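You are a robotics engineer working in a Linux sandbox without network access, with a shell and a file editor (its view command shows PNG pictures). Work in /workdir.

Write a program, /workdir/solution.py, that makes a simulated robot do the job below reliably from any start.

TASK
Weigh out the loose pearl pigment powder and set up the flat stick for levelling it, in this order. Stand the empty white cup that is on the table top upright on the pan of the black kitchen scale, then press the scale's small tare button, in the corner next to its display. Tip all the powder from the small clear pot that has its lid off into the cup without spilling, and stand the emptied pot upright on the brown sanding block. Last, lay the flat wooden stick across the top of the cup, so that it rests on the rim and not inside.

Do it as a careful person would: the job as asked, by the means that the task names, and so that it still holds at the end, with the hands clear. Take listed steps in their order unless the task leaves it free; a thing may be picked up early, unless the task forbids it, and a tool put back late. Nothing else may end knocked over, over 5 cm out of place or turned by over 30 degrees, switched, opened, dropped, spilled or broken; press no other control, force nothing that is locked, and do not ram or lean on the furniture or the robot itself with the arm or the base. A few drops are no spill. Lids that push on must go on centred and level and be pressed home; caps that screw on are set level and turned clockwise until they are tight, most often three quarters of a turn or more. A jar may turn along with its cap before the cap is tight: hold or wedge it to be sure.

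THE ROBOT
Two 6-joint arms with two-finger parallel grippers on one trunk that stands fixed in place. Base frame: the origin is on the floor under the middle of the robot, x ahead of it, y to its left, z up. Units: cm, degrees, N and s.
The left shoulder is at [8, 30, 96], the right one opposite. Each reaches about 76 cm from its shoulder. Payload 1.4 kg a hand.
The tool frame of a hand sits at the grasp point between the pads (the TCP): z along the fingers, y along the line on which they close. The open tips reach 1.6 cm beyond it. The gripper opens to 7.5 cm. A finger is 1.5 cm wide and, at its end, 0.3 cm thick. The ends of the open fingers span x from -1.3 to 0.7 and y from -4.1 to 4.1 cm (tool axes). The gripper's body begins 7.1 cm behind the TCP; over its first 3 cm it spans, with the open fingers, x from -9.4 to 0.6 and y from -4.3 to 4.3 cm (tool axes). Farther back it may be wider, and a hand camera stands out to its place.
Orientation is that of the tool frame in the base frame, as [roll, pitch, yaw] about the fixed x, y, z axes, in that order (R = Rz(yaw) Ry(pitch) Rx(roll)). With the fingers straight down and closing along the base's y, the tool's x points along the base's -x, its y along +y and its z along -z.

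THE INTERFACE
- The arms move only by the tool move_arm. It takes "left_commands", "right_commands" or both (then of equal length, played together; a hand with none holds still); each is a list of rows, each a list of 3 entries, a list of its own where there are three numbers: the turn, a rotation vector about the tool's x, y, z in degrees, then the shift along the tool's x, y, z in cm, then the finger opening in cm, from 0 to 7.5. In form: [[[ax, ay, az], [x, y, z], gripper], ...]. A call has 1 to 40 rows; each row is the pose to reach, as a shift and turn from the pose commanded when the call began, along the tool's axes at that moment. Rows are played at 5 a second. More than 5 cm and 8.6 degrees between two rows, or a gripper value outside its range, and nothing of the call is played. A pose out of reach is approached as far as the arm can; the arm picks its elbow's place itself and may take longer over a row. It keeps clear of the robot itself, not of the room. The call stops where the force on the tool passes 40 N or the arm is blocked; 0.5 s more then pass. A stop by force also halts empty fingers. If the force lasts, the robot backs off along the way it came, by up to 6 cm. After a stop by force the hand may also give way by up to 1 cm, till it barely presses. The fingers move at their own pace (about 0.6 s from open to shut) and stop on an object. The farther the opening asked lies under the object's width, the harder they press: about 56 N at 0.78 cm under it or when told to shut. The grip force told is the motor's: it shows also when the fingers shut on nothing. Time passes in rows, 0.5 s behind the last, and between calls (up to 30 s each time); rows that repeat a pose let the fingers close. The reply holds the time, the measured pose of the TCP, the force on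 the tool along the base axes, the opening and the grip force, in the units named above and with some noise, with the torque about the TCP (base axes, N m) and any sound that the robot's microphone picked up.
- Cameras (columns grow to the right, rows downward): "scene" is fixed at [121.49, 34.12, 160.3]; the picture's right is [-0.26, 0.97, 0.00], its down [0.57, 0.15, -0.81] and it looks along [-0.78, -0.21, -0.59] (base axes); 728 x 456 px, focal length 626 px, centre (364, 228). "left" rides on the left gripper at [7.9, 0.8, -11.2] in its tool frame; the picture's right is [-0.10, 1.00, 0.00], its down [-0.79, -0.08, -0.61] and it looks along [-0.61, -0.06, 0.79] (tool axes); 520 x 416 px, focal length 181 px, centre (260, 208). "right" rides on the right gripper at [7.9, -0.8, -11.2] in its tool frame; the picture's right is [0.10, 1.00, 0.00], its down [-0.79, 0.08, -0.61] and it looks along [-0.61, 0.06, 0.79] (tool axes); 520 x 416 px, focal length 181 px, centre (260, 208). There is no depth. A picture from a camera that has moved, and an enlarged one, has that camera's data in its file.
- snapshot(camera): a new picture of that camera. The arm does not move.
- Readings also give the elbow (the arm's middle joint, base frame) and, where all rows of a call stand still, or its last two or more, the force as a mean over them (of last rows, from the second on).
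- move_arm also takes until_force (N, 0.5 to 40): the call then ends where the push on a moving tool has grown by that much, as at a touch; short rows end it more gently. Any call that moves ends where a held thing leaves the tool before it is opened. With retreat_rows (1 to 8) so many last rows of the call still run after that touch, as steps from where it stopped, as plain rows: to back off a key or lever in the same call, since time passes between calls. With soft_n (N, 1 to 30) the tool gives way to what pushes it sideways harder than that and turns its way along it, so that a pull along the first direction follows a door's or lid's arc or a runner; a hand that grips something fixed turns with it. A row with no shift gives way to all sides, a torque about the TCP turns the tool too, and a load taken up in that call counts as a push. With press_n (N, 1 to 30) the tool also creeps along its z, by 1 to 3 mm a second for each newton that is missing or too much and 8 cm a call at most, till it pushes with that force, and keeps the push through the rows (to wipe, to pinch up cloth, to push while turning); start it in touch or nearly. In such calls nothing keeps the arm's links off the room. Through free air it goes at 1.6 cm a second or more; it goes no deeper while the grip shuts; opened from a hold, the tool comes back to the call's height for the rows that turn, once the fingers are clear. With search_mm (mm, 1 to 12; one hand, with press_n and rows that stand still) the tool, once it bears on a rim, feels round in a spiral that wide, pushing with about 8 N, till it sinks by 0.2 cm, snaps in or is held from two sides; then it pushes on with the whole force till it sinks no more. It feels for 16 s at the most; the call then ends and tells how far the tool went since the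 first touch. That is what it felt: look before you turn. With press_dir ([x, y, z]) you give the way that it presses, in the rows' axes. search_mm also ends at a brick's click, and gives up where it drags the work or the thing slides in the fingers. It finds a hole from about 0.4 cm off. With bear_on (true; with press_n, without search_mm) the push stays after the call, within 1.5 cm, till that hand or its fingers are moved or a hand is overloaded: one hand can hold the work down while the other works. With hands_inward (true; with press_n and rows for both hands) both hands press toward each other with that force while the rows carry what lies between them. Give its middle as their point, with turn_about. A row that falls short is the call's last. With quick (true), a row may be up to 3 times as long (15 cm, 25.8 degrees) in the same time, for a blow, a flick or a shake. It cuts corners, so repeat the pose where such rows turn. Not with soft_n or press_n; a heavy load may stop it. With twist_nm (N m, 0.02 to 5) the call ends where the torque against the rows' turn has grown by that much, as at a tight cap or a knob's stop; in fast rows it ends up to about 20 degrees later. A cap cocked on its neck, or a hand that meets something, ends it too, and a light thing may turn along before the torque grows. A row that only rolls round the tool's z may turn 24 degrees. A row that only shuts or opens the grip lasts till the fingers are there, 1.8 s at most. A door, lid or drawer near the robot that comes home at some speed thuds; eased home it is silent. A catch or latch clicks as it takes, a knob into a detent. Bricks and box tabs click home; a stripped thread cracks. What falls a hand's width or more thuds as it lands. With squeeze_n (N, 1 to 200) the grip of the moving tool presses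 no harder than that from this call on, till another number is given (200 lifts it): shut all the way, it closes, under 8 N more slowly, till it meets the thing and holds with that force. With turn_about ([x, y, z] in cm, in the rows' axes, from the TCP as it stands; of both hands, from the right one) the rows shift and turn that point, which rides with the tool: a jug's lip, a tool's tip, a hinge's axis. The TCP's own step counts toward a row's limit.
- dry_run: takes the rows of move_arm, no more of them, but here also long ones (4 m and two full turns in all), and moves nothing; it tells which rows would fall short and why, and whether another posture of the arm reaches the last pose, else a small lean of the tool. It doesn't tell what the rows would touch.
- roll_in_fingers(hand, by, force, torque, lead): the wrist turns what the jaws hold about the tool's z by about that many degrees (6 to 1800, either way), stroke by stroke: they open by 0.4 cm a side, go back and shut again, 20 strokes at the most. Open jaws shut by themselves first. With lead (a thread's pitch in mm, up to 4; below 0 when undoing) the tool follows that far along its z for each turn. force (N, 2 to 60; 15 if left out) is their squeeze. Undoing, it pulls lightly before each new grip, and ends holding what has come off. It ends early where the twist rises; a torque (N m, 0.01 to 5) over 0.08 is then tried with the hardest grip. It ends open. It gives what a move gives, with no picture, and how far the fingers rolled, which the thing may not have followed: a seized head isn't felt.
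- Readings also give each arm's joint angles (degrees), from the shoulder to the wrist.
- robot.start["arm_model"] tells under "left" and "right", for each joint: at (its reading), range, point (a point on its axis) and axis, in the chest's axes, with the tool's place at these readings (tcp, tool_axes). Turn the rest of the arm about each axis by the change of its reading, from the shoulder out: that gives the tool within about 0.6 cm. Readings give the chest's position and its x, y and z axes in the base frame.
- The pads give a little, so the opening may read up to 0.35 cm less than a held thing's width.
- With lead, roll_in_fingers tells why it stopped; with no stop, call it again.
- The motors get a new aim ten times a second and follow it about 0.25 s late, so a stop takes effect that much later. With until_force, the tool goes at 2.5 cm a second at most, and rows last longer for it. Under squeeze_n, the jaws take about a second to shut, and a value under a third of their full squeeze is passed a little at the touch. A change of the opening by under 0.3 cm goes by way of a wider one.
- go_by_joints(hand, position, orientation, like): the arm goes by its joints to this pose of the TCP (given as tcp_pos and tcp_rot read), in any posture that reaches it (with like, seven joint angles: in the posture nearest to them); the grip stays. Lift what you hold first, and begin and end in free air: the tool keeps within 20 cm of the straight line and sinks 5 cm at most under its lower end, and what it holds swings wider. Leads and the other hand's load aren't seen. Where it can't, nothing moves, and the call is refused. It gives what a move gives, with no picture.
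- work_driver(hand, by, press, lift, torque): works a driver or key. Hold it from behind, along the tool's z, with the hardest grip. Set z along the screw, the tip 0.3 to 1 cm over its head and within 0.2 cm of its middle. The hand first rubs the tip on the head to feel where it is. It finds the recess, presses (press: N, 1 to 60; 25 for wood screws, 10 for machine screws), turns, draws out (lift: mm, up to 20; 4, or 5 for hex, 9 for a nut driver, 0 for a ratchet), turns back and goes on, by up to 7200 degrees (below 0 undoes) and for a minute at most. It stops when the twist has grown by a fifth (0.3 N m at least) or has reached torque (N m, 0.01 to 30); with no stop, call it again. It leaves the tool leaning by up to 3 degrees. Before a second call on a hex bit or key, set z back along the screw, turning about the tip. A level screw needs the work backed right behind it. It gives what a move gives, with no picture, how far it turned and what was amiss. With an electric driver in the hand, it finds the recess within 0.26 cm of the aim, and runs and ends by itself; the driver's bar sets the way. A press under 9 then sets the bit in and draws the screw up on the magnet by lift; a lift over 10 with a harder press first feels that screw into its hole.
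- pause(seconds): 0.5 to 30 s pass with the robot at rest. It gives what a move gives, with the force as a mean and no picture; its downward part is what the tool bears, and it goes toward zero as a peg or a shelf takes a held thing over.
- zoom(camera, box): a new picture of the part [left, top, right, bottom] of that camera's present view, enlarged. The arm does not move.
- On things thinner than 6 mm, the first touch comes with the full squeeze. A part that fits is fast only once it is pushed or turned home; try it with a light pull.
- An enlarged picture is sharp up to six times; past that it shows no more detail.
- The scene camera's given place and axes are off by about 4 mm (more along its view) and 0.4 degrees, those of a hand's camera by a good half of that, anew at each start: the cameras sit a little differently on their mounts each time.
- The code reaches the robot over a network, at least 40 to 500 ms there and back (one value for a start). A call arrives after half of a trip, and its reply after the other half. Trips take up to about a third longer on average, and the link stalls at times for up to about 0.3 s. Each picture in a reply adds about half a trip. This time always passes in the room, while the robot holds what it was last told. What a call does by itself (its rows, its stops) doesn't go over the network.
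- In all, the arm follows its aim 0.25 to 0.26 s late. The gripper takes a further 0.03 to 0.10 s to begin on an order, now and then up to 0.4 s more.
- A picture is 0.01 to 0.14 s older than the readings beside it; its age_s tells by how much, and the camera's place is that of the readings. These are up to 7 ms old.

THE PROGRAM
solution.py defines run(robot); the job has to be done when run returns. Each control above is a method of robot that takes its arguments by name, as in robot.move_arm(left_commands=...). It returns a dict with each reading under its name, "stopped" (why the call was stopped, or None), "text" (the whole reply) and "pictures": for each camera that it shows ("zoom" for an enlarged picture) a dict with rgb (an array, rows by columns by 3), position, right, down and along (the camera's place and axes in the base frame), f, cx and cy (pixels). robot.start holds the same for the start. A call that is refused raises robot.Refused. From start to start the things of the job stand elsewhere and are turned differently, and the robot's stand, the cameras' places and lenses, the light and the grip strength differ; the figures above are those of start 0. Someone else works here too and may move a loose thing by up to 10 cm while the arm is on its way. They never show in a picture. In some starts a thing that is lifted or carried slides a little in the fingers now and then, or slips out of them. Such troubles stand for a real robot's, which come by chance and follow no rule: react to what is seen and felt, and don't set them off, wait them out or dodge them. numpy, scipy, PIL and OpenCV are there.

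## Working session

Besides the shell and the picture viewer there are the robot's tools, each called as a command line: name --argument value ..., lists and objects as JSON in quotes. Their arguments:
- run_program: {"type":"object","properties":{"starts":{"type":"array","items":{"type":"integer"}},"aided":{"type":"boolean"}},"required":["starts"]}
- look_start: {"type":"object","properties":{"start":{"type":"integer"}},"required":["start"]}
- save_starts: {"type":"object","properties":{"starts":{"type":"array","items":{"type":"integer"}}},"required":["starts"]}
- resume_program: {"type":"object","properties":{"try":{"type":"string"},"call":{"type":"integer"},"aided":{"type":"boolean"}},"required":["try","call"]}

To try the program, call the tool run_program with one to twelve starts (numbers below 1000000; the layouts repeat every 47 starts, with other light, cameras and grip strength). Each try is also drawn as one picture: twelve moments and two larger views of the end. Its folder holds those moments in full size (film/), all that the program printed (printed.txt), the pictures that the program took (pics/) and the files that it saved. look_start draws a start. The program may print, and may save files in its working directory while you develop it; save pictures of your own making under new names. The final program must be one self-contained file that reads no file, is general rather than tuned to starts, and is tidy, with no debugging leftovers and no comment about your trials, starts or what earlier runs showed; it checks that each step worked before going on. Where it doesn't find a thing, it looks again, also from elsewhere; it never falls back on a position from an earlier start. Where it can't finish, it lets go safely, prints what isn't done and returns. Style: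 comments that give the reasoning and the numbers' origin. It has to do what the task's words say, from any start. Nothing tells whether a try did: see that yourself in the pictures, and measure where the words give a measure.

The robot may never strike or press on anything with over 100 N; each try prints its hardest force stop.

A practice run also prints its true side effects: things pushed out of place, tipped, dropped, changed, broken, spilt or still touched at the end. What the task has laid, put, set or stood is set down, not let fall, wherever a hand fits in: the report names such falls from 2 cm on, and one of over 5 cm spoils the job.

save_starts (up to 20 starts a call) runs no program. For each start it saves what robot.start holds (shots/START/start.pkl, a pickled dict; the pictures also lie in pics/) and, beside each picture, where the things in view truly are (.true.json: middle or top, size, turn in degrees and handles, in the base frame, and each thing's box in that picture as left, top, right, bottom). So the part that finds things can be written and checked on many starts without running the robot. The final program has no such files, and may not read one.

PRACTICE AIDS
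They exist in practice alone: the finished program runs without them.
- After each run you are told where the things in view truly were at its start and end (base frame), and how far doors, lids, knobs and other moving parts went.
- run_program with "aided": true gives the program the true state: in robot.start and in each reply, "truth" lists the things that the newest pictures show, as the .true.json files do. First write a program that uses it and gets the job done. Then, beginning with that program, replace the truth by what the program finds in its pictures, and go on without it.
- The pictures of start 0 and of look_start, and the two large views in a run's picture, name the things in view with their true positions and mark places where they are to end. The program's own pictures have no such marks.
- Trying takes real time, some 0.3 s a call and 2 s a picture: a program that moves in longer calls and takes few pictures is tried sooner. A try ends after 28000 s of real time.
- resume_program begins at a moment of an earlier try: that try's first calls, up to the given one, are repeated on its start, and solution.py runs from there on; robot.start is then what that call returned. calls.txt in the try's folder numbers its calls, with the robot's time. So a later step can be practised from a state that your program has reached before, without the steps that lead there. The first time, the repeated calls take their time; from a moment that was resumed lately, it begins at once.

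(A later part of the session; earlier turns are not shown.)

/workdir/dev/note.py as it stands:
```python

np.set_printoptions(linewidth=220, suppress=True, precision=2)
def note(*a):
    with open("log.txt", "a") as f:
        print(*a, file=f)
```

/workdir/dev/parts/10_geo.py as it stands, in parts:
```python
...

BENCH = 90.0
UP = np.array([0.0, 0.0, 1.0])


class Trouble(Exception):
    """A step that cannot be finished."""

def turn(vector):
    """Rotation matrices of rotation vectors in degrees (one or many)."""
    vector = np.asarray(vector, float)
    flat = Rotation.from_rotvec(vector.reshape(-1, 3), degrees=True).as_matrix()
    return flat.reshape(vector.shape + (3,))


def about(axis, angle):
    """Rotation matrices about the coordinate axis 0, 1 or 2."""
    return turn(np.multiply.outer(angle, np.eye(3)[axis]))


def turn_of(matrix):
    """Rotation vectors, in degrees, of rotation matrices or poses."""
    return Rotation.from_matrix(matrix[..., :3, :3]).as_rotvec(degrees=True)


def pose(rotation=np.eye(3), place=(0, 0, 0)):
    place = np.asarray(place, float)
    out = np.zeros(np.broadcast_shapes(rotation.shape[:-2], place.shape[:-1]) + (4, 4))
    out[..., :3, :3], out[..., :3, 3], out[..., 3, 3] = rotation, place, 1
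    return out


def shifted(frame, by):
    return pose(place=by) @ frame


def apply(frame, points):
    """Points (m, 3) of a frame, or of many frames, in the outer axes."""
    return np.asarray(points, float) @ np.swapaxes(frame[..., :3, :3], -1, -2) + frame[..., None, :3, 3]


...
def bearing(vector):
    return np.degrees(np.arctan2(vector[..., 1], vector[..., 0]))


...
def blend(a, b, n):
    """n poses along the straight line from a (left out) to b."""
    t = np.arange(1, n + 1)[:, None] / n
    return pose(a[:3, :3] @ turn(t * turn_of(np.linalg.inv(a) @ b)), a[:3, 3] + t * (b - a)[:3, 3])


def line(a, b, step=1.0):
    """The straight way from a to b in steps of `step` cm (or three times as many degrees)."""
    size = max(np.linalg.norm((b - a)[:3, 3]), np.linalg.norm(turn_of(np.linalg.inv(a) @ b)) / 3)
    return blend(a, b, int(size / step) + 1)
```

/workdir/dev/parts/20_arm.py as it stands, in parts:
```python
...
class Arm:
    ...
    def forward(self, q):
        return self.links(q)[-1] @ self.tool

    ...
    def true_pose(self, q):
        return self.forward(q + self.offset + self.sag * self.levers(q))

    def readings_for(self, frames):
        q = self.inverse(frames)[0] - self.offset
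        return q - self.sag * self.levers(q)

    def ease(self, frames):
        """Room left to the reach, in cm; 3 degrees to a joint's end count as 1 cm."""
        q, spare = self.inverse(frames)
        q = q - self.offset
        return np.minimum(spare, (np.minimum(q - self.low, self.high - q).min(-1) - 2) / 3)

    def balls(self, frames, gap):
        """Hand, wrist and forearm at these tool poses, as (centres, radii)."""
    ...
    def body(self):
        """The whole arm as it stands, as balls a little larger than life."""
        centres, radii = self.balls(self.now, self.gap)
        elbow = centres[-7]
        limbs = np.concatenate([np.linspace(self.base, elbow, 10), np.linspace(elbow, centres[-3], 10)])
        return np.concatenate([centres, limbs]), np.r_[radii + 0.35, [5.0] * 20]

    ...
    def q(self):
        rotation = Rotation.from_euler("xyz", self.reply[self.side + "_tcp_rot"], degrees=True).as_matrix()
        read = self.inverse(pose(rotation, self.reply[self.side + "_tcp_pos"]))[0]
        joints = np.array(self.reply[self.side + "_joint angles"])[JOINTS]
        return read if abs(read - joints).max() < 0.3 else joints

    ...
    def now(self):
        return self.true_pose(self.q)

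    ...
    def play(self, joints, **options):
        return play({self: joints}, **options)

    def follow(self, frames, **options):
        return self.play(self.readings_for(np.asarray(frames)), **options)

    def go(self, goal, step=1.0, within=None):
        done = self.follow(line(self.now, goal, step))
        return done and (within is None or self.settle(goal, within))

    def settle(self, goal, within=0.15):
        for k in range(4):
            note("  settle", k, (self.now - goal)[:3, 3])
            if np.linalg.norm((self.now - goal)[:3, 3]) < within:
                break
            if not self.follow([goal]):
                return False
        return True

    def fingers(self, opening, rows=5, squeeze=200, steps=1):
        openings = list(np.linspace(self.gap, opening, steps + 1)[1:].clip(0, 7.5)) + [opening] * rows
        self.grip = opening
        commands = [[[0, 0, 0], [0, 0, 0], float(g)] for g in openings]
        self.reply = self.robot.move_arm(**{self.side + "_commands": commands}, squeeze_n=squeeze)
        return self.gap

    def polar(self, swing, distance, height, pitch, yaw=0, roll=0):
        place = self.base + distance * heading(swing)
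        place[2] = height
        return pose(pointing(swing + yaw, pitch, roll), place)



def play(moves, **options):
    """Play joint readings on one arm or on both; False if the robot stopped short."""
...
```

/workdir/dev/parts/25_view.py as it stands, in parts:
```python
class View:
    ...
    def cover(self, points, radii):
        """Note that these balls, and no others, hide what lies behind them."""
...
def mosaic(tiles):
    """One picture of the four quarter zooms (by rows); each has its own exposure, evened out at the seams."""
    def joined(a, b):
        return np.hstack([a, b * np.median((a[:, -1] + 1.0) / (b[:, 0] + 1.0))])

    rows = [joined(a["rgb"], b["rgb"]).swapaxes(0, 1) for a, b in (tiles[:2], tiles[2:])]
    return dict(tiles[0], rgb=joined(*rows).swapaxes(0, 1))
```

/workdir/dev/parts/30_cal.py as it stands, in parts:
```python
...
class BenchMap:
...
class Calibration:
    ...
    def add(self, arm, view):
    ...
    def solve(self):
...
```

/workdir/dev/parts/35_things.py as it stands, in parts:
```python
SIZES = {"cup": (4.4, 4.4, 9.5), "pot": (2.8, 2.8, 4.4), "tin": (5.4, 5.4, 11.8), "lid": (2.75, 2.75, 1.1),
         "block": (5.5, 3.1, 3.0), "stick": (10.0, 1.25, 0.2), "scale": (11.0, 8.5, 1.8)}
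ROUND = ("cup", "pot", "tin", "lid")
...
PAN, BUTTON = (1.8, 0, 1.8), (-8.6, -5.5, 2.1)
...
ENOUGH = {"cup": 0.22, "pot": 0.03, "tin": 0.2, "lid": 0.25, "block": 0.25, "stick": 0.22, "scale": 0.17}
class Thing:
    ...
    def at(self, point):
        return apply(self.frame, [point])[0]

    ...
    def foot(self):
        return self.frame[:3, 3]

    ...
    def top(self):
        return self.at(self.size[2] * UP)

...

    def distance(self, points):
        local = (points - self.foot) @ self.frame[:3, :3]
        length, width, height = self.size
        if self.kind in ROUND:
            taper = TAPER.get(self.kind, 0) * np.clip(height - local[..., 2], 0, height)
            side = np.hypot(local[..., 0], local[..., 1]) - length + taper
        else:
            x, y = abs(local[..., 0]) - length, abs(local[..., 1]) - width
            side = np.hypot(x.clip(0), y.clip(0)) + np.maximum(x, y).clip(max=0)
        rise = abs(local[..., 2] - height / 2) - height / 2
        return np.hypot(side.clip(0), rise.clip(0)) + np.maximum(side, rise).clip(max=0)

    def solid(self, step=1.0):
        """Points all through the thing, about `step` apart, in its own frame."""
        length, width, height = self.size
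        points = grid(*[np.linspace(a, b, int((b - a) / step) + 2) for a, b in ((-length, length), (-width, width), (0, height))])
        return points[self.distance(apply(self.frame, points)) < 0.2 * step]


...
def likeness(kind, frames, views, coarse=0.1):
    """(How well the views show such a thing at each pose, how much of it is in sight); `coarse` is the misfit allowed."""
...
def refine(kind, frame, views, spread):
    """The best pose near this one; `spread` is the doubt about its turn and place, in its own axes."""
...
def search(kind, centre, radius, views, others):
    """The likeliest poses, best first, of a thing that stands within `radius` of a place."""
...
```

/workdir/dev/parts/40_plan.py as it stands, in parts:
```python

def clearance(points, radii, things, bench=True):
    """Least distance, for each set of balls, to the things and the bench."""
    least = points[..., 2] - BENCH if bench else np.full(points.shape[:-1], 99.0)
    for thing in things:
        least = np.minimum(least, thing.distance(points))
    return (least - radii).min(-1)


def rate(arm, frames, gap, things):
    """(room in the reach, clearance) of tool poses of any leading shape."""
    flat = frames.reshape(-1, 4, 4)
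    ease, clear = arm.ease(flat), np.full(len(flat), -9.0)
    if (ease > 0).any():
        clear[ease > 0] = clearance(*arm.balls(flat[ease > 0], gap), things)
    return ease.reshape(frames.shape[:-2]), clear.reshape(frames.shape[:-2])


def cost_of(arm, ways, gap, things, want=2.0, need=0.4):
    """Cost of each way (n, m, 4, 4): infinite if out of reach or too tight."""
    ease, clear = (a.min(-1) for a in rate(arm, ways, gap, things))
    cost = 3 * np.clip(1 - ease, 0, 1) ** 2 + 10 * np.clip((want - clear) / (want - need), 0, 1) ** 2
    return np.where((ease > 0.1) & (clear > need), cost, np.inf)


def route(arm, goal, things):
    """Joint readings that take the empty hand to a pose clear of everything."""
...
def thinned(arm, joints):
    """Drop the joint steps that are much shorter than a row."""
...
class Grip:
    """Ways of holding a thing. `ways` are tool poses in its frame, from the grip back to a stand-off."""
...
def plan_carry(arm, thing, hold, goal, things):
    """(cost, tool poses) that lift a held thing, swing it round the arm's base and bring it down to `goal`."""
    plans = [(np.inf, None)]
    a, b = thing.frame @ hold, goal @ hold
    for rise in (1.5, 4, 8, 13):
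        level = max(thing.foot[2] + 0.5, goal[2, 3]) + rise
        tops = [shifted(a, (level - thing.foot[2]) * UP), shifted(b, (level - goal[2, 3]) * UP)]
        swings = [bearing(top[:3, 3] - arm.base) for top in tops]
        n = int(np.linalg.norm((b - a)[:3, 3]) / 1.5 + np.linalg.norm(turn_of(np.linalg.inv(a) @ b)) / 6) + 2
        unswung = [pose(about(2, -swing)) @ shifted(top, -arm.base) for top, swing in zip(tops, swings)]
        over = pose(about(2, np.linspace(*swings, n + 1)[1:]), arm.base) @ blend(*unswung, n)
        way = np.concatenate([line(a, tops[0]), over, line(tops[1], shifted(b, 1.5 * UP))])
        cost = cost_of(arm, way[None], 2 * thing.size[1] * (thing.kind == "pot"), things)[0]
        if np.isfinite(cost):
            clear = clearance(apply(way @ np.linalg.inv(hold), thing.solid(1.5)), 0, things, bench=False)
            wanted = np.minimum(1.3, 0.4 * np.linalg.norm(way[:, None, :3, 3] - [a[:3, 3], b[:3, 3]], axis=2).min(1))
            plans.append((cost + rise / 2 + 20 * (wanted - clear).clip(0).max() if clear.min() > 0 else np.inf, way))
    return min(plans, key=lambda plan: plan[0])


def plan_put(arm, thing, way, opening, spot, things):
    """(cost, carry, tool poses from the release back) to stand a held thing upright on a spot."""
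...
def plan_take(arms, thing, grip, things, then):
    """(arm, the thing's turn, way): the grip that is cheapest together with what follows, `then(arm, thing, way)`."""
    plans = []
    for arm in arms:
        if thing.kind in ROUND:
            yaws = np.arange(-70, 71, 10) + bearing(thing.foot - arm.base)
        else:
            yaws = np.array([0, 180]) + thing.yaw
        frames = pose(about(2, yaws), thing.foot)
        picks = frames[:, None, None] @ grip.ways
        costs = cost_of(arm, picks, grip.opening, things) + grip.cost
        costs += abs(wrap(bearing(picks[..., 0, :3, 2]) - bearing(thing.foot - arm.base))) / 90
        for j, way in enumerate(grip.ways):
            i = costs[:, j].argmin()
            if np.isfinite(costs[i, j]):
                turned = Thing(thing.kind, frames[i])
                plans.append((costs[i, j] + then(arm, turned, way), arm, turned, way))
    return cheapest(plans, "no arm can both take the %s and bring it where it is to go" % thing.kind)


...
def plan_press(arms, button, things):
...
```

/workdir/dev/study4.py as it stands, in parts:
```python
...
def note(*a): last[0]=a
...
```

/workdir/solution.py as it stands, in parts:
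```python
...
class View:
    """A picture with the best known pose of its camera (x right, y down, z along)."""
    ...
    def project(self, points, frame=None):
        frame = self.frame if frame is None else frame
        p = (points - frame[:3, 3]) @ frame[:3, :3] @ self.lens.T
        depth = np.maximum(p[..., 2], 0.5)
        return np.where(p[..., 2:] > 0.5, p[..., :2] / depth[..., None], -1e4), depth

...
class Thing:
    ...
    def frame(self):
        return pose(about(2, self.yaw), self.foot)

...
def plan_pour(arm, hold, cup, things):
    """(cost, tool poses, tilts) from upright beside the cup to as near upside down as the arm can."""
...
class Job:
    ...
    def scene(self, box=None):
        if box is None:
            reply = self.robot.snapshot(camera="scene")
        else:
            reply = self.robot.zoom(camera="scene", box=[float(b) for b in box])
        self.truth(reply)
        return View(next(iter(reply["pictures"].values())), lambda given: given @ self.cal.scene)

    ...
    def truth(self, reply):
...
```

```bash
cd /workdir && python3 - <<'E'
def sub(p,pairs):
    s=open(p).read()
    for a,b in pairs:
        assert a in s,(p,a); s=s.replace(a,b)
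    open(p,'w').write(s)
sub('dev/parts/40_plan.py',[('''def clearance(points, radii, things, bench=True):
    """Least distance, for each set of balls, to the things and the bench."""
    least = points[..., 2] - BENCH if bench else np.full(points.shape[:-1], 99.0)
''','''def clearance(points, radii, things, bench=True, weight=1.0):
    """Least distance, for each set of balls, to the things and the bench."""
    least = np.minimum(points[..., 2] - BENCH if bench else 99, FAR - points[..., 0])
'''),('return (least - radii).min(-1)','return ((least - radii) * weight).min(-1)'),
('''        clear[ease > 0] = clearance(*arm.balls(flat[ease > 0], gap), things)
''','''        points, radii = arm.balls(flat[ease > 0], gap)
        clear[ease > 0] = clearance(points, radii, things, weight=np.where(radii < 0.5, 2.2, 1))
'''),
('plans.append((cost + rise / 2 + 20 * (wanted - clear).clip(0).max() if clear.min() > 0 else np.inf, way))',
 'plans.append((cost + rise / 2 + 20 * (wanted - clear).clip(0).max() if clear.min() > -0.2 else np.inf,\n                          np.concatenate([line(a, tops[0]), over])))'),
('level = max(thing.foot[2] + 0.5, goal[2, 3]) + rise','level = max(thing.foot[2] - 0.5 if lifted else thing.foot[2] + 0.5, goal[2, 3]) + rise'),
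])
s=open('dev/parts/40_plan.py').read()
s=s.replace('level = max(thing.foot[2] - 0.5 if lifted else thing.foot[2] + 0.5, goal[2, 3]) + rise','level = max(floor, goal[2, 3]) + rise')
s=s.replace('''    a, b = thing.frame @ hold, goal @ hold
''','''    a, b = thing.frame @ hold, goal @ hold
    floor = max([BENCH] + [t.top[2] for t in things if t.distance(thing.foot * (1, 1, 0) + t.top[2] * UP) < 1])
''').replace('for rise in (1.5, 4, 8, 13)','for rise in (1.8, 4, 7, 10, 14)')
open('dev/parts/40_plan.py','w').write(s)
sub('dev/parts/10_geo.py',[('BENCH = 90.0\n','BENCH = 90.0\nFAR = 87.0\n'),('''def turn(vector):''','''class Lost(Exception):
    """The thing is no longer in the fingers."""


def turn(vector):''')])
sub('dev/parts/20_arm.py',[('''    def go(self, goal, step=1.0, within=None):
        done = self.follow(line(self.now, goal, step))
        return done and (within is None or self.settle(goal, within))
''','''    def go(self, *goals, step=1.0, within=None):
        """Along straight lines through these poses; `within` (cm) has the last one corrected that finely."""
        done = self.follow(np.concatenate([line(a, b, step) for a, b in zip((self.now,) + goals, goals)]))
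        return done and (within is None or self.settle(goals[-1], within))
'''),('for k in range(4):','for k in range(3):')])
E
cat > dev/parts/90_job.py <<'E'


PARK = np.array([75.0, -25, 95, 70, 90, 0])
MIDDLE = np.array([55.0, 0, BENCH])


class Eyes:
    """Keeps `things`, the last seen pose of everything on the bench."""

    def __init__(self, robot, arms):
        self.robot, self.arms, self.things = robot, arms, {}
        self.cal = Calibration(arms)
        self.size = np.array(robot.start["pictures"]["scene"]["rgb"].shape[1::-1] * 2)

    def others(self, name=None):
        return [thing for key, thing in self.things.items() if key != name]

    def zoom(self, box):
        return self.robot.zoom(camera="scene", box=[float(b) for b in box])["pictures"]["zoom"]

    def scene_view(self, picture):
        return View(picture, lambda given: given @ self.cal.scene)

    def whole(self):
        return self.scene_view(mosaic([self.zoom(self.size * [i, j, i + 1, j + 1] / 2) for j in (0, 1) for i in (0, 1)]))

    def close_up(self, point, radius):
        whole = self.scene_view(self.robot.start["pictures"]["scene"])
        pixel, depth = whole.project(point)
        half = radius * whole.lens[0, 0] / depth
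        pixel = pixel.clip(0, self.size[:2])
        return self.scene_view(self.zoom(np.clip(np.r_[pixel - half, pixel + half], 0, self.size)))

    def hand_view(self, arm, learn=True):
        arm.reply = self.robot.snapshot(camera=arm.side)
        seat = np.linalg.inv(arm.forward(arm.q))
        view = View(arm.reply["pictures"][arm.side], lambda given: arm.now @ seat @ given @ arm.mount)
        self.veil([view])
        if learn and self.cal.add(arm, view) and self.cal.count(arm) >= 3:
            self.cal.solve()
            view.frame = arm.now @ seat @ view.given @ arm.mount
        return view

    def views(self, point, arm=None, learn=True, radius=16):
        """The hand's picture comes first, since it may improve the scene camera's calibration too."""
        return ([self.hand_view(arm, learn)] if arm else []) + [self.close_up(point, radius)]

    def veil(self, views, name=None):
        """Mark what the arms, and the things but the named one, hide in these views."""
        solids = [apply(thing.frame, thing.solid()) for thing in self.others(name)]
        bodies = [arm.body() for arm in self.arms] + [(points, np.full(len(points), 0.7)) for points in solids]
        for view in views:
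            view.cover(*(np.concatenate(part) for part in zip(*bodies)))

    def seek(self, name, views, centre=MIDDLE, radius=75):
        """Search these views for a thing that stands; True if it is there."""
        kind, old = name.split()[0], self.things.get(name)
        self.veil(views, name)
        found = search(kind, centre, radius, views, self.others(name))
        note("seek", name, [(t.foot, round(float(t.score), 2)) for t in found[:1]], [round(float(t.score), 2) for t in found])
        if not found or found[0].score < ENOUGH[kind]:
            return False
        self.things[name] = found[0].turned_like(old) if old else found[0]
        return True

    def look(self, name, views):
        """Look within 12 cm of where a thing was. True: seen; None: its place is hidden; False: gone."""
        old = self.things[name]
        if self.seek(name, views, old.foot, 12):
            return True
        return None if likeness(old.kind, old.frame[None], views)[1][0] < 0.45 else False

    def in_hand(self, name, expected, views):
        """The pose of a held thing, which may have slid from the expected one; None if it does not show there."""
        kind = self.things[name].kind
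        self.veil(views, name)
        spread = {"cup": [3, 3, 0, 0.4, 0.4, 0.4], "pot": [2, 2, 0, 0.3, 0.3, 0.3], "stick": [0, 1, 3, 0.5, 0.5, 0.1]}[kind]
        thing = refine(kind, expected, views, spread)
        note("in hand", name, thing.foot, (np.linalg.inv(expected) @ thing.frame)[:3, 3], turn_of(np.linalg.inv(expected) @ thing.frame), round(float(thing.score), 2))
        return thing if thing.score > ENOUGH[kind] else None


class Job:
    def __init__(self, robot):
        self.arms = [Arm(robot, side) for side in ("left", "right")]
        self.eyes = Eyes(robot, self.arms)
        self.things, self.others = self.eyes.things, self.eyes.others
        self.arm = self.name = self.grip = self.way = self.home = None

    def parked(self, arm):
        return PARK * [arm.out * arm.axes[0, 2], 1, 1, 1, 1, 1]

    def park(self, arms):
        for arm in arms:
            if abs(arm.q - self.parked(arm)).max() > 10:
                arm.play(route(arm, arm.true_pose(self.parked(arm)), self.others()))

    def travel(self, arm, goal):
        self.park([other for other in self.arms if other is not arm])
        if not arm.play(route(arm, goal, self.others())):
            raise Trouble("the %s arm was stopped on its way" % arm.side)

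    def wake(self):
        play({arm: arm.readings_for(line(arm.now, shifted(arm.now, max(0.0, 101 - arm.now[2, 3]) * UP), 2.5)) for arm in self.arms})
        folded = {arm: np.r_[arm.q[0], PARK[1:]] for arm in self.arms}
        play({arm: thinned(arm, np.r_[np.linspace(arm.q, q, 30), np.linspace(q, self.parked(arm), 30)]) for arm, q in folded.items()})

    def overhead(self, arm, places):
        """Hand pictures from above the bench."""
        middle = bearing(self.things["scale"].foot - arm.base) * 0.8 if "scale" in self.things else -20 * arm.out
        for swing, distance, yaw, roll in places:
            goals = (arm.polar(middle + swing, distance, 113, pitch, yaw, roll) for pitch in range(10, 90, 5))
            self.travel(arm, next(goal for goal in goals if arm.ease(goal) > 1.2))
            yield self.eyes.hand_view(arm)

    def prepare(self):
        self.wake()
        whole = self.eyes.whole()
        for name in ("tin 1", "tin 2", "cup", "scale", "stick", "block", "lid", "pot"):
            self.eyes.seek(name, [whole])
        self.eyes.veil([whole])
        self.eyes.cal.map = BenchMap(whole)
        for arm in self.arms:
            list(self.overhead(arm, [(0, 36, 0, 0), (-12, 44, -30, -70), (-10, 60, 0, -85), (-8, 38, -35, 20),
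                                     (10, 38, 35, -20), (12, 44, 30, 70), (0, 60, 0, 85)]))
            if self.eyes.cal.count(arm) < 3:
                raise Trouble("the %s hand's camera cannot be matched to the bench" % arm.side)
        self.park(self.arms)
        whole.frame = whole.given @ self.eyes.cal.scene
        for name, thing in list(self.things.items()):
            self.eyes.seek(name, [whole], thing.foot, 3)
        for name in ("cup", "scale", "stick", "block", "pot"):
            if name not in self.things:
                self.find(name)

    def find(self, name):
        """Look all over the bench with the arms out of the way, then from above with each hand."""
        self.park(self.arms)
        if name in self.things and self.eyes.look(name, self.eyes.views(self.things[name].top)):
            return
        if self.eyes.seek(name, [self.eyes.whole()]):
            return
        for arm in self.arms:
            for view in self.overhead(arm, [(0, 36, 0, 0), (0, 58, 0, 0), (30 * arm.out, 48, 0, 0)]):
                if self.eyes.seek(name, [view], arm.now[:3, 3], 35):
                    return
        raise Trouble("the %s is nowhere to be seen" % name)

    def see(self, name, arm=None):
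        if not self.eyes.look(name, self.eyes.views(self.things[name].top, arm, learn=False)):
            self.find(name)
        return self.things[name]

    def still_there(self, name, views, within):
        """Whether a thing is within that many cm of where it was; finds it again if not."""
        old = self.things[name]
        if self.eyes.look(name, views) is False:
            if self.name:
                raise Trouble("the %s is gone from its place" % name)
            return None
        return self.things[name].shift_from(old) < within

    def take(self, name, grip, then):
        """Pick a thing up and lift it a little."""
        for _ in range(6):
            arm, self.things[name], way = plan_take(self.arms, self.things[name], grip, self.others(name), then)
            if abs(arm.gap - grip.opening) > 0.3:
                arm.fingers(grip.opening, 2)
            self.travel(arm, self.things[name].frame @ way[-1])
            there = self.still_there(name, self.eyes.views(self.things[name].top, arm), 1.5)
            if there:
                arm.go(*(self.things[name].frame @ way[:0:-1]))
                arm.go(self.things[name].frame @ way[0], step=0.5, within=0.2)
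                there = self.still_there(name, self.eyes.views(self.things[name].top, arm, learn=False), 0.6)
                if there and self.lift(arm, name, grip, way):
                    return
                self.withdraw(arm, grip, arm.now @ np.linalg.inv(way[0]) @ way)
            if not there:
                self.see(name)
        raise Trouble("the %s could not be picked up" % name)

    def lift(self, arm, name, grip, way):
        """Shut the fingers and lift; True if the thing came along."""
        thing = self.things[name]
        arm.fingers(0, 5, grip.squeeze, 3)
        note("gap", arm.gap)
        hold = np.linalg.inv(thing.frame) @ arm.now
        if arm.go(shifted(arm.now, 2 * UP), step=0.6) and grip.held[0] < arm.gap < grip.held[1]:
            self.arm, self.name, self.grip, self.home = arm, name, grip, thing.foot
            self.way = shifted(hold, (way - way[0])[:, :3, 3])
            views = self.eyes.views(thing.top, arm, learn=False)
            seen = self.feel(views)
            left = likeness(thing.kind, thing.frame[None], views)[0][0]
            note("left behind", left)
            if left < max(ENOUGH[thing.kind], seen):
                return True
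        self.name, self.things[name] = None, thing
        arm.go(thing.frame @ way[0], step=0.6)
        return False

    def feel(self, views):
        """Update the pose of the held thing and the grip on it; returns how well it shows."""
        expected = Thing(self.things[self.name].kind, self.arm.now @ np.linalg.inv(self.way[0]), -1)
        thing = self.things[self.name] = self.eyes.in_hand(self.name, expected.frame, views) or expected
        self.way = shifted(np.linalg.inv(thing.frame) @ self.arm.now, (self.way - self.way[0])[:, :3, 3])
        return thing.score

    def carry(self, poses):
        done = self.arm.follow(poses)
        self.things[self.name] = Thing(self.things[self.name].kind, self.arm.now @ np.linalg.inv(self.way[0]))
        if not done or not self.grip.held[0] < self.arm.gap < self.grip.held[1]:
            raise Lost()

    def withdraw(self, arm, grip, poses):
        if arm.grip != grip.opening:
            arm.fingers(grip.opening, 2, steps=4)
        arm.go(*poses[1:], step=0.8)

    def put(self, spot, target=None):
        """Stand the held thing on `spot()`, a place that belongs to the thing named `target`."""
        arm, name = self.arm, self.name
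        for _ in range(4):
            carry = plan_put(arm, self.things[name], self.way, self.grip.opening, spot(), self.others(name))[1]
            if carry is None:
                raise Trouble("no clear way to bring the %s there" % name)
            self.carry(carry)
            views = self.eyes.views((spot() + self.things[name].top) / 2, arm, radius=18)
            self.feel(views)
            if target is None or self.still_there(target, views, 1.5):
                break
        thing = Thing(self.things[name].kind, pose(about(2, self.things[name].yaw), spot()))
        poses = thing.frame @ shifted(self.way, 0.2 * UP)
        self.carry(line(arm.now, shifted(poses[0], 1.2 * UP)))
        arm.settle(shifted(poses[0], 1.2 * UP), 0.4)
        self.carry(line(arm.now, poses[0], 0.35))
        arm.settle(poses[0], 0.3)
        self.name, self.things[name] = None, thing
        self.withdraw(arm, self.grip, poses)

    def recover(self):
        """After a slip: open, rise clear and find the thing again."""
        name, self.name = self.name, None
        self.arm.fingers(self.grip.opening, 2)
        self.withdraw(self.arm, self.grip, self.arm.now @ np.linalg.inv(self.way[0]) @ self.way)
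        del self.things[name]
        self.find(name)

    def bring(self, name, target, point, done):
        """Move a thing to a point of another one, until `done(thing, target)` shows."""
        grip = Grip(name)

        def spot():
            return self.things[target].at(point)

        def then(arm, thing, way):
            return plan_put(arm, thing, way, grip.opening, spot(), self.others(name))[0]

        for _ in range(4):
            try:
                self.take(name, grip, then)
                self.put(spot, target)
                self.see(name, self.arm)
            except Lost:
                self.recover()
            if done(self.things[name], self.things[target]):
                return
        raise Trouble("the %s does not stay on the %s" % (name, target))

    def place_cup(self):
        self.bring("cup", "scale", PAN, cup_on_pan)

    def tare(self):
        for depth in (0.6, 0.8, 1.0, 1.2):
            around = [thing for thing in self.others("scale")]
            button = self.things["scale"].at(BUTTON)
            arm, way = plan_press(self.arms, button, around)
            if arm.grip:
                arm.fingers(0, 4, 10)
            self.travel(arm, way[-1])
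            there = self.still_there("scale", self.eyes.views(self.things["scale"].top, arm), 1.5)
            if there is None:
                self.find("scale")
            if not there:
                continue
            way = shifted(way, self.things["scale"].at(BUTTON) - button)
            arm.go(way[1], step=0.8, within=0.2)
            arm.go(shifted(way[0], -depth * UP), step=0.3)
            clicked = "click" in arm.reply["text"]
            note("pressed", (arm.now - way[0])[:3, 3], clicked)
            arm.go(way[-1])
            if clicked or "click" in arm.reply["text"]:
                return
        raise Trouble("the tare button gave no click")

    def pour(self):
        def plan(arm, thing, way):
            cost, poses, _ = plan_pour(arm, way[0], self.things["cup"], self.others("pot"))
            if np.isinf(cost):
                return cost, None, None
            more, carry = plan_carry(arm, thing, way[0], shifted(poses[0] @ np.linalg.inv(way[0]), -1.8 * UP), self.others("pot"))
            return cost + more, carry, poses

        for _ in range(3):
            try:
                self.take("pot", Grip("pour"), lambda *given: plan(*given)[0])
                for attempt in range(4):
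                    _, carry, poses = plan(self.arm, self.things["pot"], self.way)
                    if carry is None:
                        raise Trouble("no clear way to tip the pot over the cup")
                    if attempt and there:
                        break
                    self.carry(carry)
                    views = self.eyes.views(self.things["cup"].top, self.arm)
                    self.feel(views)
                    there = self.still_there("cup", views, 1.5)
                self.carry(line(self.arm.now, poses[0]))
                self.carry(np.concatenate([blend(a, b, 3) for a, b in zip(poses, poses[1:])]))
                note("tipped", len(poses) * 10 - 10, (self.arm.now - poses[-1])[:3, 3])
                self.eyes.views(self.things["cup"].top, self.arm, False, 11)
                self.carry(poses[[-2, -3, -2, -1, -1] * 3])
                self.eyes.views(self.things["cup"].top, self.arm, False, 11)
                self.carry(poses[::-1])
                self.put(lambda: self.home)
                self.see("pot", self.arm)
                return
            except Lost:
                self.recover()
        raise Trouble("the pot could not be emptied")

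    def place_pot(self):
        self.bring("pot", "block", (0, 0, SIZES["block"][2]), pot_on_block)

    def place_stick(self):
        self.bring("stick", "cup", (0, 0, SIZES["cup"][2]), stick_on_rim)


def cup_on_pan(cup, scale):
    return np.linalg.norm(cup.foot - scale.at(PAN)) < 3.5


def pot_on_block(pot, block):
    return (abs((pot.foot - block.top) @ block.frame[:3, :3]) < (3.5, 1.5, 0.5)).all()


def stick_on_rim(stick, cup):
    return (abs((cup.top - stick.foot) @ stick.frame[:3, :3]) < (3.5, 2.0, 0.5)).all()


def run(robot):
    job = Job(robot)
    job.prepare()
    job.place_cup()
    job.tare()
    job.pour()
    job.place_pot()
    job.place_stick()
    job.park(job.arms)
    for name in ("cup", "pot", "stick"):
        job.see(name)
E
python3 - <<'E'
p='/workdir/dev/parts/35_things.py'; s=open(p).read()
s=s.replace('''    def distance(self, points):''','''    def turned_like(self, other):
        """The same thing with its axes, as far as its symmetry allows, along those of another."""
        by = other.yaw - self.yaw
        return Thing(self.kind, self.frame @ pose(about(2, by if self.kind in ROUND else 180 * round(by / 180))), self.score)

    def shift_from(self, other):
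        """How far its ends lie from another's."""
        return max(np.linalg.norm(self.at((x, 0, 0)) - other.at((x, 0, 0))) for x in (-self.size[0], self.size[0]))

    def distance(self, points):''')
open(p,'w').write(s)
E
cat > dev/hooks.py <<'E'


import pickle, zlib, traceback, time
class Spy:
    KIND = {'mixing cup':'cup','pearl pigment pot':'pot','gloss paint tin':'tin','sanding block':'block','stir stick':'stick','kitchen scale':'scale','lid':'lid'}
    def __init__(self, robot):
        self.robot, self.start, self.truth, self.n, self.clock = robot, robot.start, {}, 0, 0
        self.read(robot.start)
    def read(self, reply):
        self.clock = reply.get("clock", self.clock)
        if "heard" in reply["text"]: note("  ", reply["text"][reply["text"].index("heard"):][:80])
        for t in reply.get("truth") or []:
            k = self.KIND.get(t["name"])
            if not k or t["centre"][0] > 88: continue
            if k == "tin": k += "L" if t["centre"][1] > self.truth.get("scale", [[0, 10]])[0][1] else "R"
            new = (np.array(t["centre"]), t["foot_top_z"], t["yaw"], t["tilt"])
            if k in self.truth and k[:3] != "tin" and (np.linalg.norm(new[0] - self.truth[k][0]) > 0.15 or abs(new[3] - self.truth[k][3]) > 1):
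                note("    TRUTH", k, *new)
            self.truth[k] = new
    def __getattr__(self, name):
        def call(**k):
            self.n += 1
            r = getattr(self.robot, name)(**k); self.read(r); return r
        return call
def hook():
    seek, in_hand = Eyes.seek, Eyes.in_hand
    count = [0]
    def dump(self, what, name, views, args):
        count[0] += 1
        spy = self.robot; t = self.things.get(name)
        V = [(v.rgb, v.frame, v.lens, np.float16(v.depth)) for v in views]
        open("look%03d.pkl" % count[0], "wb").write(zlib.compress(pickle.dumps((what, name, V, args, {n: (x.kind, x.frame) for n, x in self.things.items()}, spy.truth)), 1))
        return count[0]
    def err(self, name, t):
        T = self.robot.truth.get(name)
        return (t.foot + t.top) / 2 - T[0] if T and t else ""
    def seek2(self, name, views, *a):
        r = seek(self, name, views, *a)
        note("     #%d call %d t=%.0f err" % (dump(self, "seek", name, views, a), self.robot.n, self.robot.clock), err(self, name, self.things.get(name)))
        return r
    def in_hand2(self, name, expected, views):
        r = in_hand(self, name, expected, views)
        note("     #%d call %d t=%.0f err" % (dump(self, "hand", name, views, (expected, r and r.frame)), self.robot.n, self.robot.clock), err(self, name, r), "expected err", err(self, name, Thing(name, expected)))
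        return r
    Eyes.seek, Eyes.in_hand = seek2, in_hand2
hook()
_run = run
def run(robot):
    try:
        _run(Spy(robot))
    except Exception:
        note(traceback.format_exc()); print(traceback.format_exc()[-300:])
    note("END cpu", time.process_time())
E
cat > dev/build.sh <<'E'
cd /workdir; cat dev/parts/10_geo.py dev/note.py $(ls dev/parts/*.py | grep -v 10_geo) dev/hooks.py > solution.py; python3 -c "import ast;ast.parse(open('solution.py').read())"
E
sed -i 's|^        note("   scene".*|        return|' dev/parts/30_cal.py; grep -n "note(" dev/parts/30_cal.py; bash dev/build.sh; python3 -m pyflakes solution.py 2>/dev/null | head
(OMP_NUM_THREADS=1 timeout 25 python3 dev/study4.py 0 > /tmp/a0.txt 2>&1 & OMP_NUM_THREADS=1 timeout 25 python3 dev/study4.py 1 > /tmp/a1.txt 2>&1; wait); sort -n /tmp/a0.txt /tmp/a1.txt
```

```text
112:            note("no match", arm.side)
141:        note("cal", [len(r["pixels"]) for r in self.records], np.linalg.norm(fit.fun[:-len(self.x)].reshape(-1, 6), axis=1))
144:            note("   ", arm.side, part[:6], part[6:12] * 50, part[12:])
 0 | cup l 15 p55 y4 | pour l 13 p90 [170.  30.   4.] | pot r 1 p50 y0 | stick l 2 p90 y-45 4s
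 1 | cup l 21 p73 y-2 | pour r 14 p90 [170.  30.   5.] | pot r 1 p50 y0 | stick r 2 p90 y-30 3s
 2 | cup l 12 p40 y-7 | pour l 12 p82 [160.  30.   4.] | pot r 1 p50 y0 | stick r 2 p90 y-30 5s
 3 | cup l 14 p50 y5 | pour l 12 p82 [150.  30.   3.] | pot r 1 p50 y0 | stick r 2 p90 y-30 4s
 4 | cup l 17 p60 y-3 | pour l 13 p90 [150.  45.   3.] | pot r 1 p50 y0 | stick r 2 p90 y-30 4s
 5 | cup l 14 p50 y5 | pour l 12 p82 [150.  30.   3.] | pot r 1 p52 y0 | stick r 2 p90 y-30 4s
 6 | cup l 15 p58 y4 | pour l 14 p90 [170.  30.   4.] | pot r 1 p50 y0 | stick r 2 p90 y-30 4s
 7 | cup l 14 p50 y-5 | pour l 15 p90 [170.  30.   4.] | pot r 1 p50 y0 | stick r 2 p90 y-30 4s
 8 | cup l 13 p48 y5 | pour l 14 p90 [170.  30.   4.] | pot r 2 p60 y0 | stick l 2 p90 y-45 3s
 9 | cup l 16 p58 y4 | pour r 15 p90 [170.  30.   5.] | pot r 1 p50 y0 | stick r 2 p90 y-30 4s
10 | cup l 18 p65 y-3 | pour l 13 p90 [150.  45.   3.] | pot r 1 p50 y0 | stick r 2 p90 y-30 3s
11 | cup l 10 p35 y-8 | pour l 14 p90 [170.  30.   4.] | pot l 1 p50 y0 | stick l 2 p90 y-45 4s
```

```bash
cd /workdir && python3 - <<'E'
p='dev/parts/40_plan.py'; s=open(p).read()
s=s.replace("costs = cost_of(arm, picks, grip.opening, things) + grip.cost\n","costs = cost_of(arm, picks, grip.opening, things) + grip.cost + np.linalg.norm(thing.foot - arm.base) / 15\n")
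open(p,'w').write(s)
E
bash dev/build.sh
```

```text
(no output)
```

run_program --starts '[1,5,14,33]' --aided true

```text
start 1: the program ran to its end; ended at 26 s after 8 calls; force stops 0; side effects: none; picture: runs/010_start1/film.png
truly, at the start (base frame, cm): mixing cup middle [72.7, 1.8, 94.7], turned -8.0 degrees; kitchen scale pan top [52.8, -12.2, 91.8], turned -90.0 degrees; kitchen scale tare button middle [42.4, -17.7, 91.9], slid to -0.0 (shut 0.0, open 0.2); pearl pigment pot middle [56.2, -28.6, 104.0], turned 143.0 degrees; sanding block middle [51.2, -42.4, 91.5], turned -138.0 degrees; stir stick middle [48.0, 12.8, 101.9], turned -105.0 degrees; lid middle [42.0, -29.2, 90.5], turned -90.0 degrees; gloss paint tin middle [48.0, 12.8, 95.9], turned -90.0 degrees; gloss paint tin middle [55.0, -29.2, 95.9], turned -90.0 degrees; kitchen scale middle [51.0, -12.2, 90.9], turned -90.0 degrees; glove drawer middle [56.4, -10.5, 76.5], slid to 0.0 (shut 0.0, open 38.0); clamp drawer middle [56.5, 50.2, 76.5], slid to 0.0 (shut 0.0, open 38.0); mixing drawer middle [56.5, -61.8, 76.5], slid to 0.0 (shut 0.0, open 38.0)
truly, at the end (base frame, cm): mixing cup middle [72.7, 1.8, 94.7], turned -8.0 degrees; kitchen scale pan top [52.8, -12.2, 91.8], turned -90.0 degrees; kitchen scale tare button middle [42.4, -17.7, 91.9], slid to -0.0 (shut 0.0, open 0.2); sanding block middle [51.2, -42.4, 91.5], turned -138.0 degrees; stir stick middle [48.0, 12.8, 101.9], turned -105.0 degrees; gloss paint tin middle [48.0, 12.8, 95.9], turned -90.0 degrees; kitchen scale middle [51.0, -12.2, 90.9], turned -90.0 degrees; lid middle [42.0, -29.2, 90.5], turned -90.0 degrees
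truly, parts that move: kitchen scale tare button slides from 0 (shut) to 2 (open) mm: -0 at the start, -0 to -0 on the way, -0 at the end; glove drawer slides from 0 (shut) to 380 (open) mm: 0 at the start, 0 to 0 on the way, 0 at the end; clamp drawer slides from 0 (shut) to 380 (open) mm: 0 at the start, 0 to 0 on the way, 0 at the end; mixing drawer slides from 0 (shut) to 380 (open) mm: 0 at the start, 0 to 0 on the way, 0 at the end
rward(arm.q))
                                     ^^^^^
  File "solution.py", line 196, in q
    rotation = Rotation.from_euler("xyz", self.reply[self.side + "_tcp_rot"], degrees=True).as_matrix()
                                          ~~~~~~~~~~^^^^^^^^^^^^^^^^^^^^^^^^
KeyError: 'left_tcp_rot'

start 5: the program ran to its end; ended at 25 s after 8 calls; force stops 0; side effects: none; picture: runs/010_start5/film.png
truly, at the start (base frame, cm): mixing cup middle [66.0, 25.5, 94.7], turned -90.0 degrees; kitchen scale pan top [57.8, 9.5, 91.8], turned -90.0 degrees; kitchen scale tare button middle [47.4, 4.0, 91.9], slid to -0.0 (shut 0.0, open 0.2); pearl pigment pot middle [61.3, -6.4, 104.0], turned -88.0 degrees; sanding block middle [49.1, -25.5, 91.5], turned -168.0 degrees; stir stick middle [53.0, 34.5, 101.9], turned -105.0 degrees; gloss paint tin middle [53.0, 34.5, 95.9], turned -90.0 degrees; lid middle [47.0, -7.5, 90.5], turned -90.0 degrees; kitchen scale middle [56.0, 9.5, 90.9], turned -90.0 degrees; gloss paint tin middle [60.0, -7.5, 95.9], turned -90.0 degrees; glove drawer middle [61.4, -5.5, 76.5], slid to 0.0 (shut 0.0, open 38.0); clamp drawer middle [61.5, 55.2, 76.5], slid to 0.0 (shut 0.0, open 38.0); mixing drawer middle [61.5, -56.8, 76.5], slid to 0.0 (shut 0.0, open 38.0)
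truly, at the end (base frame, cm): mixing cup middle [66.0, 25.5, 94.7], turned -90.0 degrees; kitchen scale pan top [57.8, 9.5, 91.8], turned -90.0 degrees; kitchen scale tare button middle [47.4, 4.0, 91.9], slid to -0.0 (shut 0.0, open 0.2); pearl pigment pot middle [61.3, -6.4, 104.0], turned -88.0 degrees; sanding block middle [49.1, -25.5, 91.5], turned -168.0 degrees; stir stick middle [53.0, 34.5, 101.9], turned -105.0 degrees; gloss paint tin middle [53.0, 34.5, 95.9], turned -90.0 degrees; kitchen scale middle [56.0, 9.5, 90.9], turned -90.0 degrees; lid middle [47.0, -7.5, 90.5], turned -90.0 degrees; gloss paint tin middle [60.0, -7.5, 95.9], turned -90.0 degrees
truly, parts that move: kitchen scale tare button slides from 0 (shut) to 2 (open) mm: -0 at the start, -0 to -0 on the way, -0 at the end; glove drawer slides from 0 (shut) to 380 (open) mm: 0 at the start, 0 to 0 on the way, 0 at the end; clamp drawer slides from 0 (shut) to 380 (open) mm: 0 at the start, 0 to 0 on the way, 0 at the end; mixing drawer slides from 0 (shut) to 380 (open) mm: 0 at the start, 0 to 0 on the way, 0 at the end
rward(arm.q))
                                     ^^^^^
  File "solution.py", line 196, in q
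    rotation = Rotation.from_euler("xyz", self.reply[self.side + "_tcp_rot"], degrees=True).as_matrix()
                                          ~~~~~~~~~~^^^^^^^^^^^^^^^^^^^^^^^^
KeyError: 'left_tcp_rot'

start 14: the program ran to its end; ended at 27 s after 8 calls; force stops 0; side effects: none; picture: runs/010_start14/film.png
truly, at the start (base frame, cm): mixing cup middle [68.0, 18.0, 94.7], turned 170.0 degrees; kitchen scale pan top [52.8, 1.1, 91.8], turned -90.0 degrees; kitchen scale tare button middle [42.4, -4.4, 91.9], slid to -0.0 (shut 0.0, open 0.2); pearl pigment pot middle [56.1, -14.5, 104.0], turned 88.0 degrees; sanding block middle [40.7, -25.5, 91.5], turned 14.0 degrees; stir stick middle [48.0, 26.1, 101.9], turned -105.0 degrees; gloss paint tin middle [48.0, 26.1, 95.9], turned -90.0 degrees; lid middle [42.0, -15.9, 90.5], turned -90.0 degrees; clamp drawer middle [56.5, 50.2, 76.5], slid to 0.0 (shut 0.0, open 38.0); gloss paint tin middle [55.0, -15.9, 95.9], turned -90.0 degrees; mixing drawer middle [56.5, -61.8, 76.5], slid to 0.0 (shut 0.0, open 38.0); glove drawer middle [56.4, -10.5, 76.5], slid to 0.0 (shut 0.0, open 38.0); kitchen scale middle [51.0, 1.1, 90.9], turned -90.0 degrees
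truly, at the end (base frame, cm): mixing cup middle [68.0, 18.0, 94.7], turned 170.0 degrees; kitchen scale pan top [52.8, 1.1, 91.8], turned -90.0 degrees; kitchen scale tare button middle [42.4, -4.4, 91.9], slid to -0.0 (shut 0.0, open 0.2); pearl pigment pot middle [56.1, -14.5, 104.0], turned 88.0 degrees; sanding block middle [40.7, -25.5, 91.5], turned 14.0 degrees; stir stick middle [48.0, 26.1, 101.9], turned -105.0 degrees; gloss paint tin middle [48.0, 26.1, 95.9], turned -90.0 degrees; kitchen scale middle [51.0, 1.1, 90.9], turned -90.0 degrees; lid middle [42.0, -15.9, 90.5], turned -90.0 degrees; gloss paint tin middle [55.0, -15.9, 95.9], turned -90.0 degrees
truly, parts that move: kitchen scale tare button slides from 0 (shut) to 2 (open) mm: -0 at the start, -0 to -0 on the way, -0 at the end; clamp drawer slides from 0 (shut) to 380 (open) mm: 0 at the start, 0 to 0 on the way, 0 at the end; mixing drawer slides from 0 (shut) to 380 (open) mm: 0 at the start, 0 to 0 on the way, 0 at the end; glove drawer slides from 0 (shut) to 380 (open) mm: 0 at the start, 0 to 0 on the way, 0 at the end
rward(arm.q))
                                     ^^^^^
  File "solution.py", line 196, in q
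    rotation = Rotation.from_euler("xyz", self.reply[self.side + "_tcp_rot"], degrees=True).as_matrix()
                                          ~~~~~~~~~~^^^^^^^^^^^^^^^^^^^^^^^^
KeyError: 'left_tcp_rot'

start 33: the program ran to its end; ended at 23 s after 8 calls; force stops 0; side effects: none; picture: runs/010_start33/film.png
truly, at the start (base frame, cm): mixing cup middle [69.7, 48.6, 94.7], turned -79.0 degrees; kitchen scale pan top [47.8, 34.7, 91.8], turned -90.0 degrees; kitchen scale tare button middle [37.4, 29.2, 91.9], slid to -0.0 (shut 0.0, open 0.2); pearl pigment pot middle [48.4, 17.8, 104.0], turned -120.0 degrees; sanding block middle [47.6, -2.8, 91.5], turned -66.0 degrees; stir stick middle [43.0, 59.7, 101.9], turned -105.0 degrees; gloss paint tin middle [43.0, 59.7, 95.9], turned -90.0 degrees; kitchen scale middle [46.0, 34.7, 90.9], turned -90.0 degrees
truly, at the end (base frame, cm): mixing cup middle [69.7, 48.6, 94.7], turned -79.0 degrees; kitchen scale pan top [47.8, 34.7, 91.8], turned -90.0 degrees; kitchen scale tare button middle [37.4, 29.2, 91.9], slid to -0.0 (shut 0.0, open 0.2); pearl pigment pot middle [48.4, 17.8, 104.0], turned -120.0 degrees; sanding block middle [47.6, -2.8, 91.5], turned -66.0 degrees; stir stick middle [43.0, 59.7, 101.9], turned -105.0 degrees; kitchen scale middle [46.0, 34.7, 90.9], turned -90.0 degrees; gloss paint tin middle [50.0, 17.7, 95.9], turned -90.0 degrees; lid middle [37.0, 17.7, 90.5], turned -90.0 degrees; gloss paint tin middle [43.0, 59.7, 95.9], turned -90.0 degrees; glove drawer middle [51.4, 34.5, 76.5], slid to 0.0 (shut 0.0, open 38.0)
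truly, parts that move: kitchen scale tare button slides from 0 (shut) to 2 (open) mm: -0 at the start, -0 to -0 on the way, -0 at the end; glove drawer slides from 0 (shut) to 380 (open) mm: 0 at the start, 0 to 0 on the way, 0 at the end
rward(arm.q))
                                     ^^^^^
  File "solution.py", line 196, in q
    rotation = Rotation.from_euler("xyz", self.reply[self.side + "_tcp_rot"], degrees=True).as_matrix()
                                          ~~~~~~~~~~^^^^^^^^^^^^^^^^^^^^^^^^
KeyError: 'left_tcp_rot'
```

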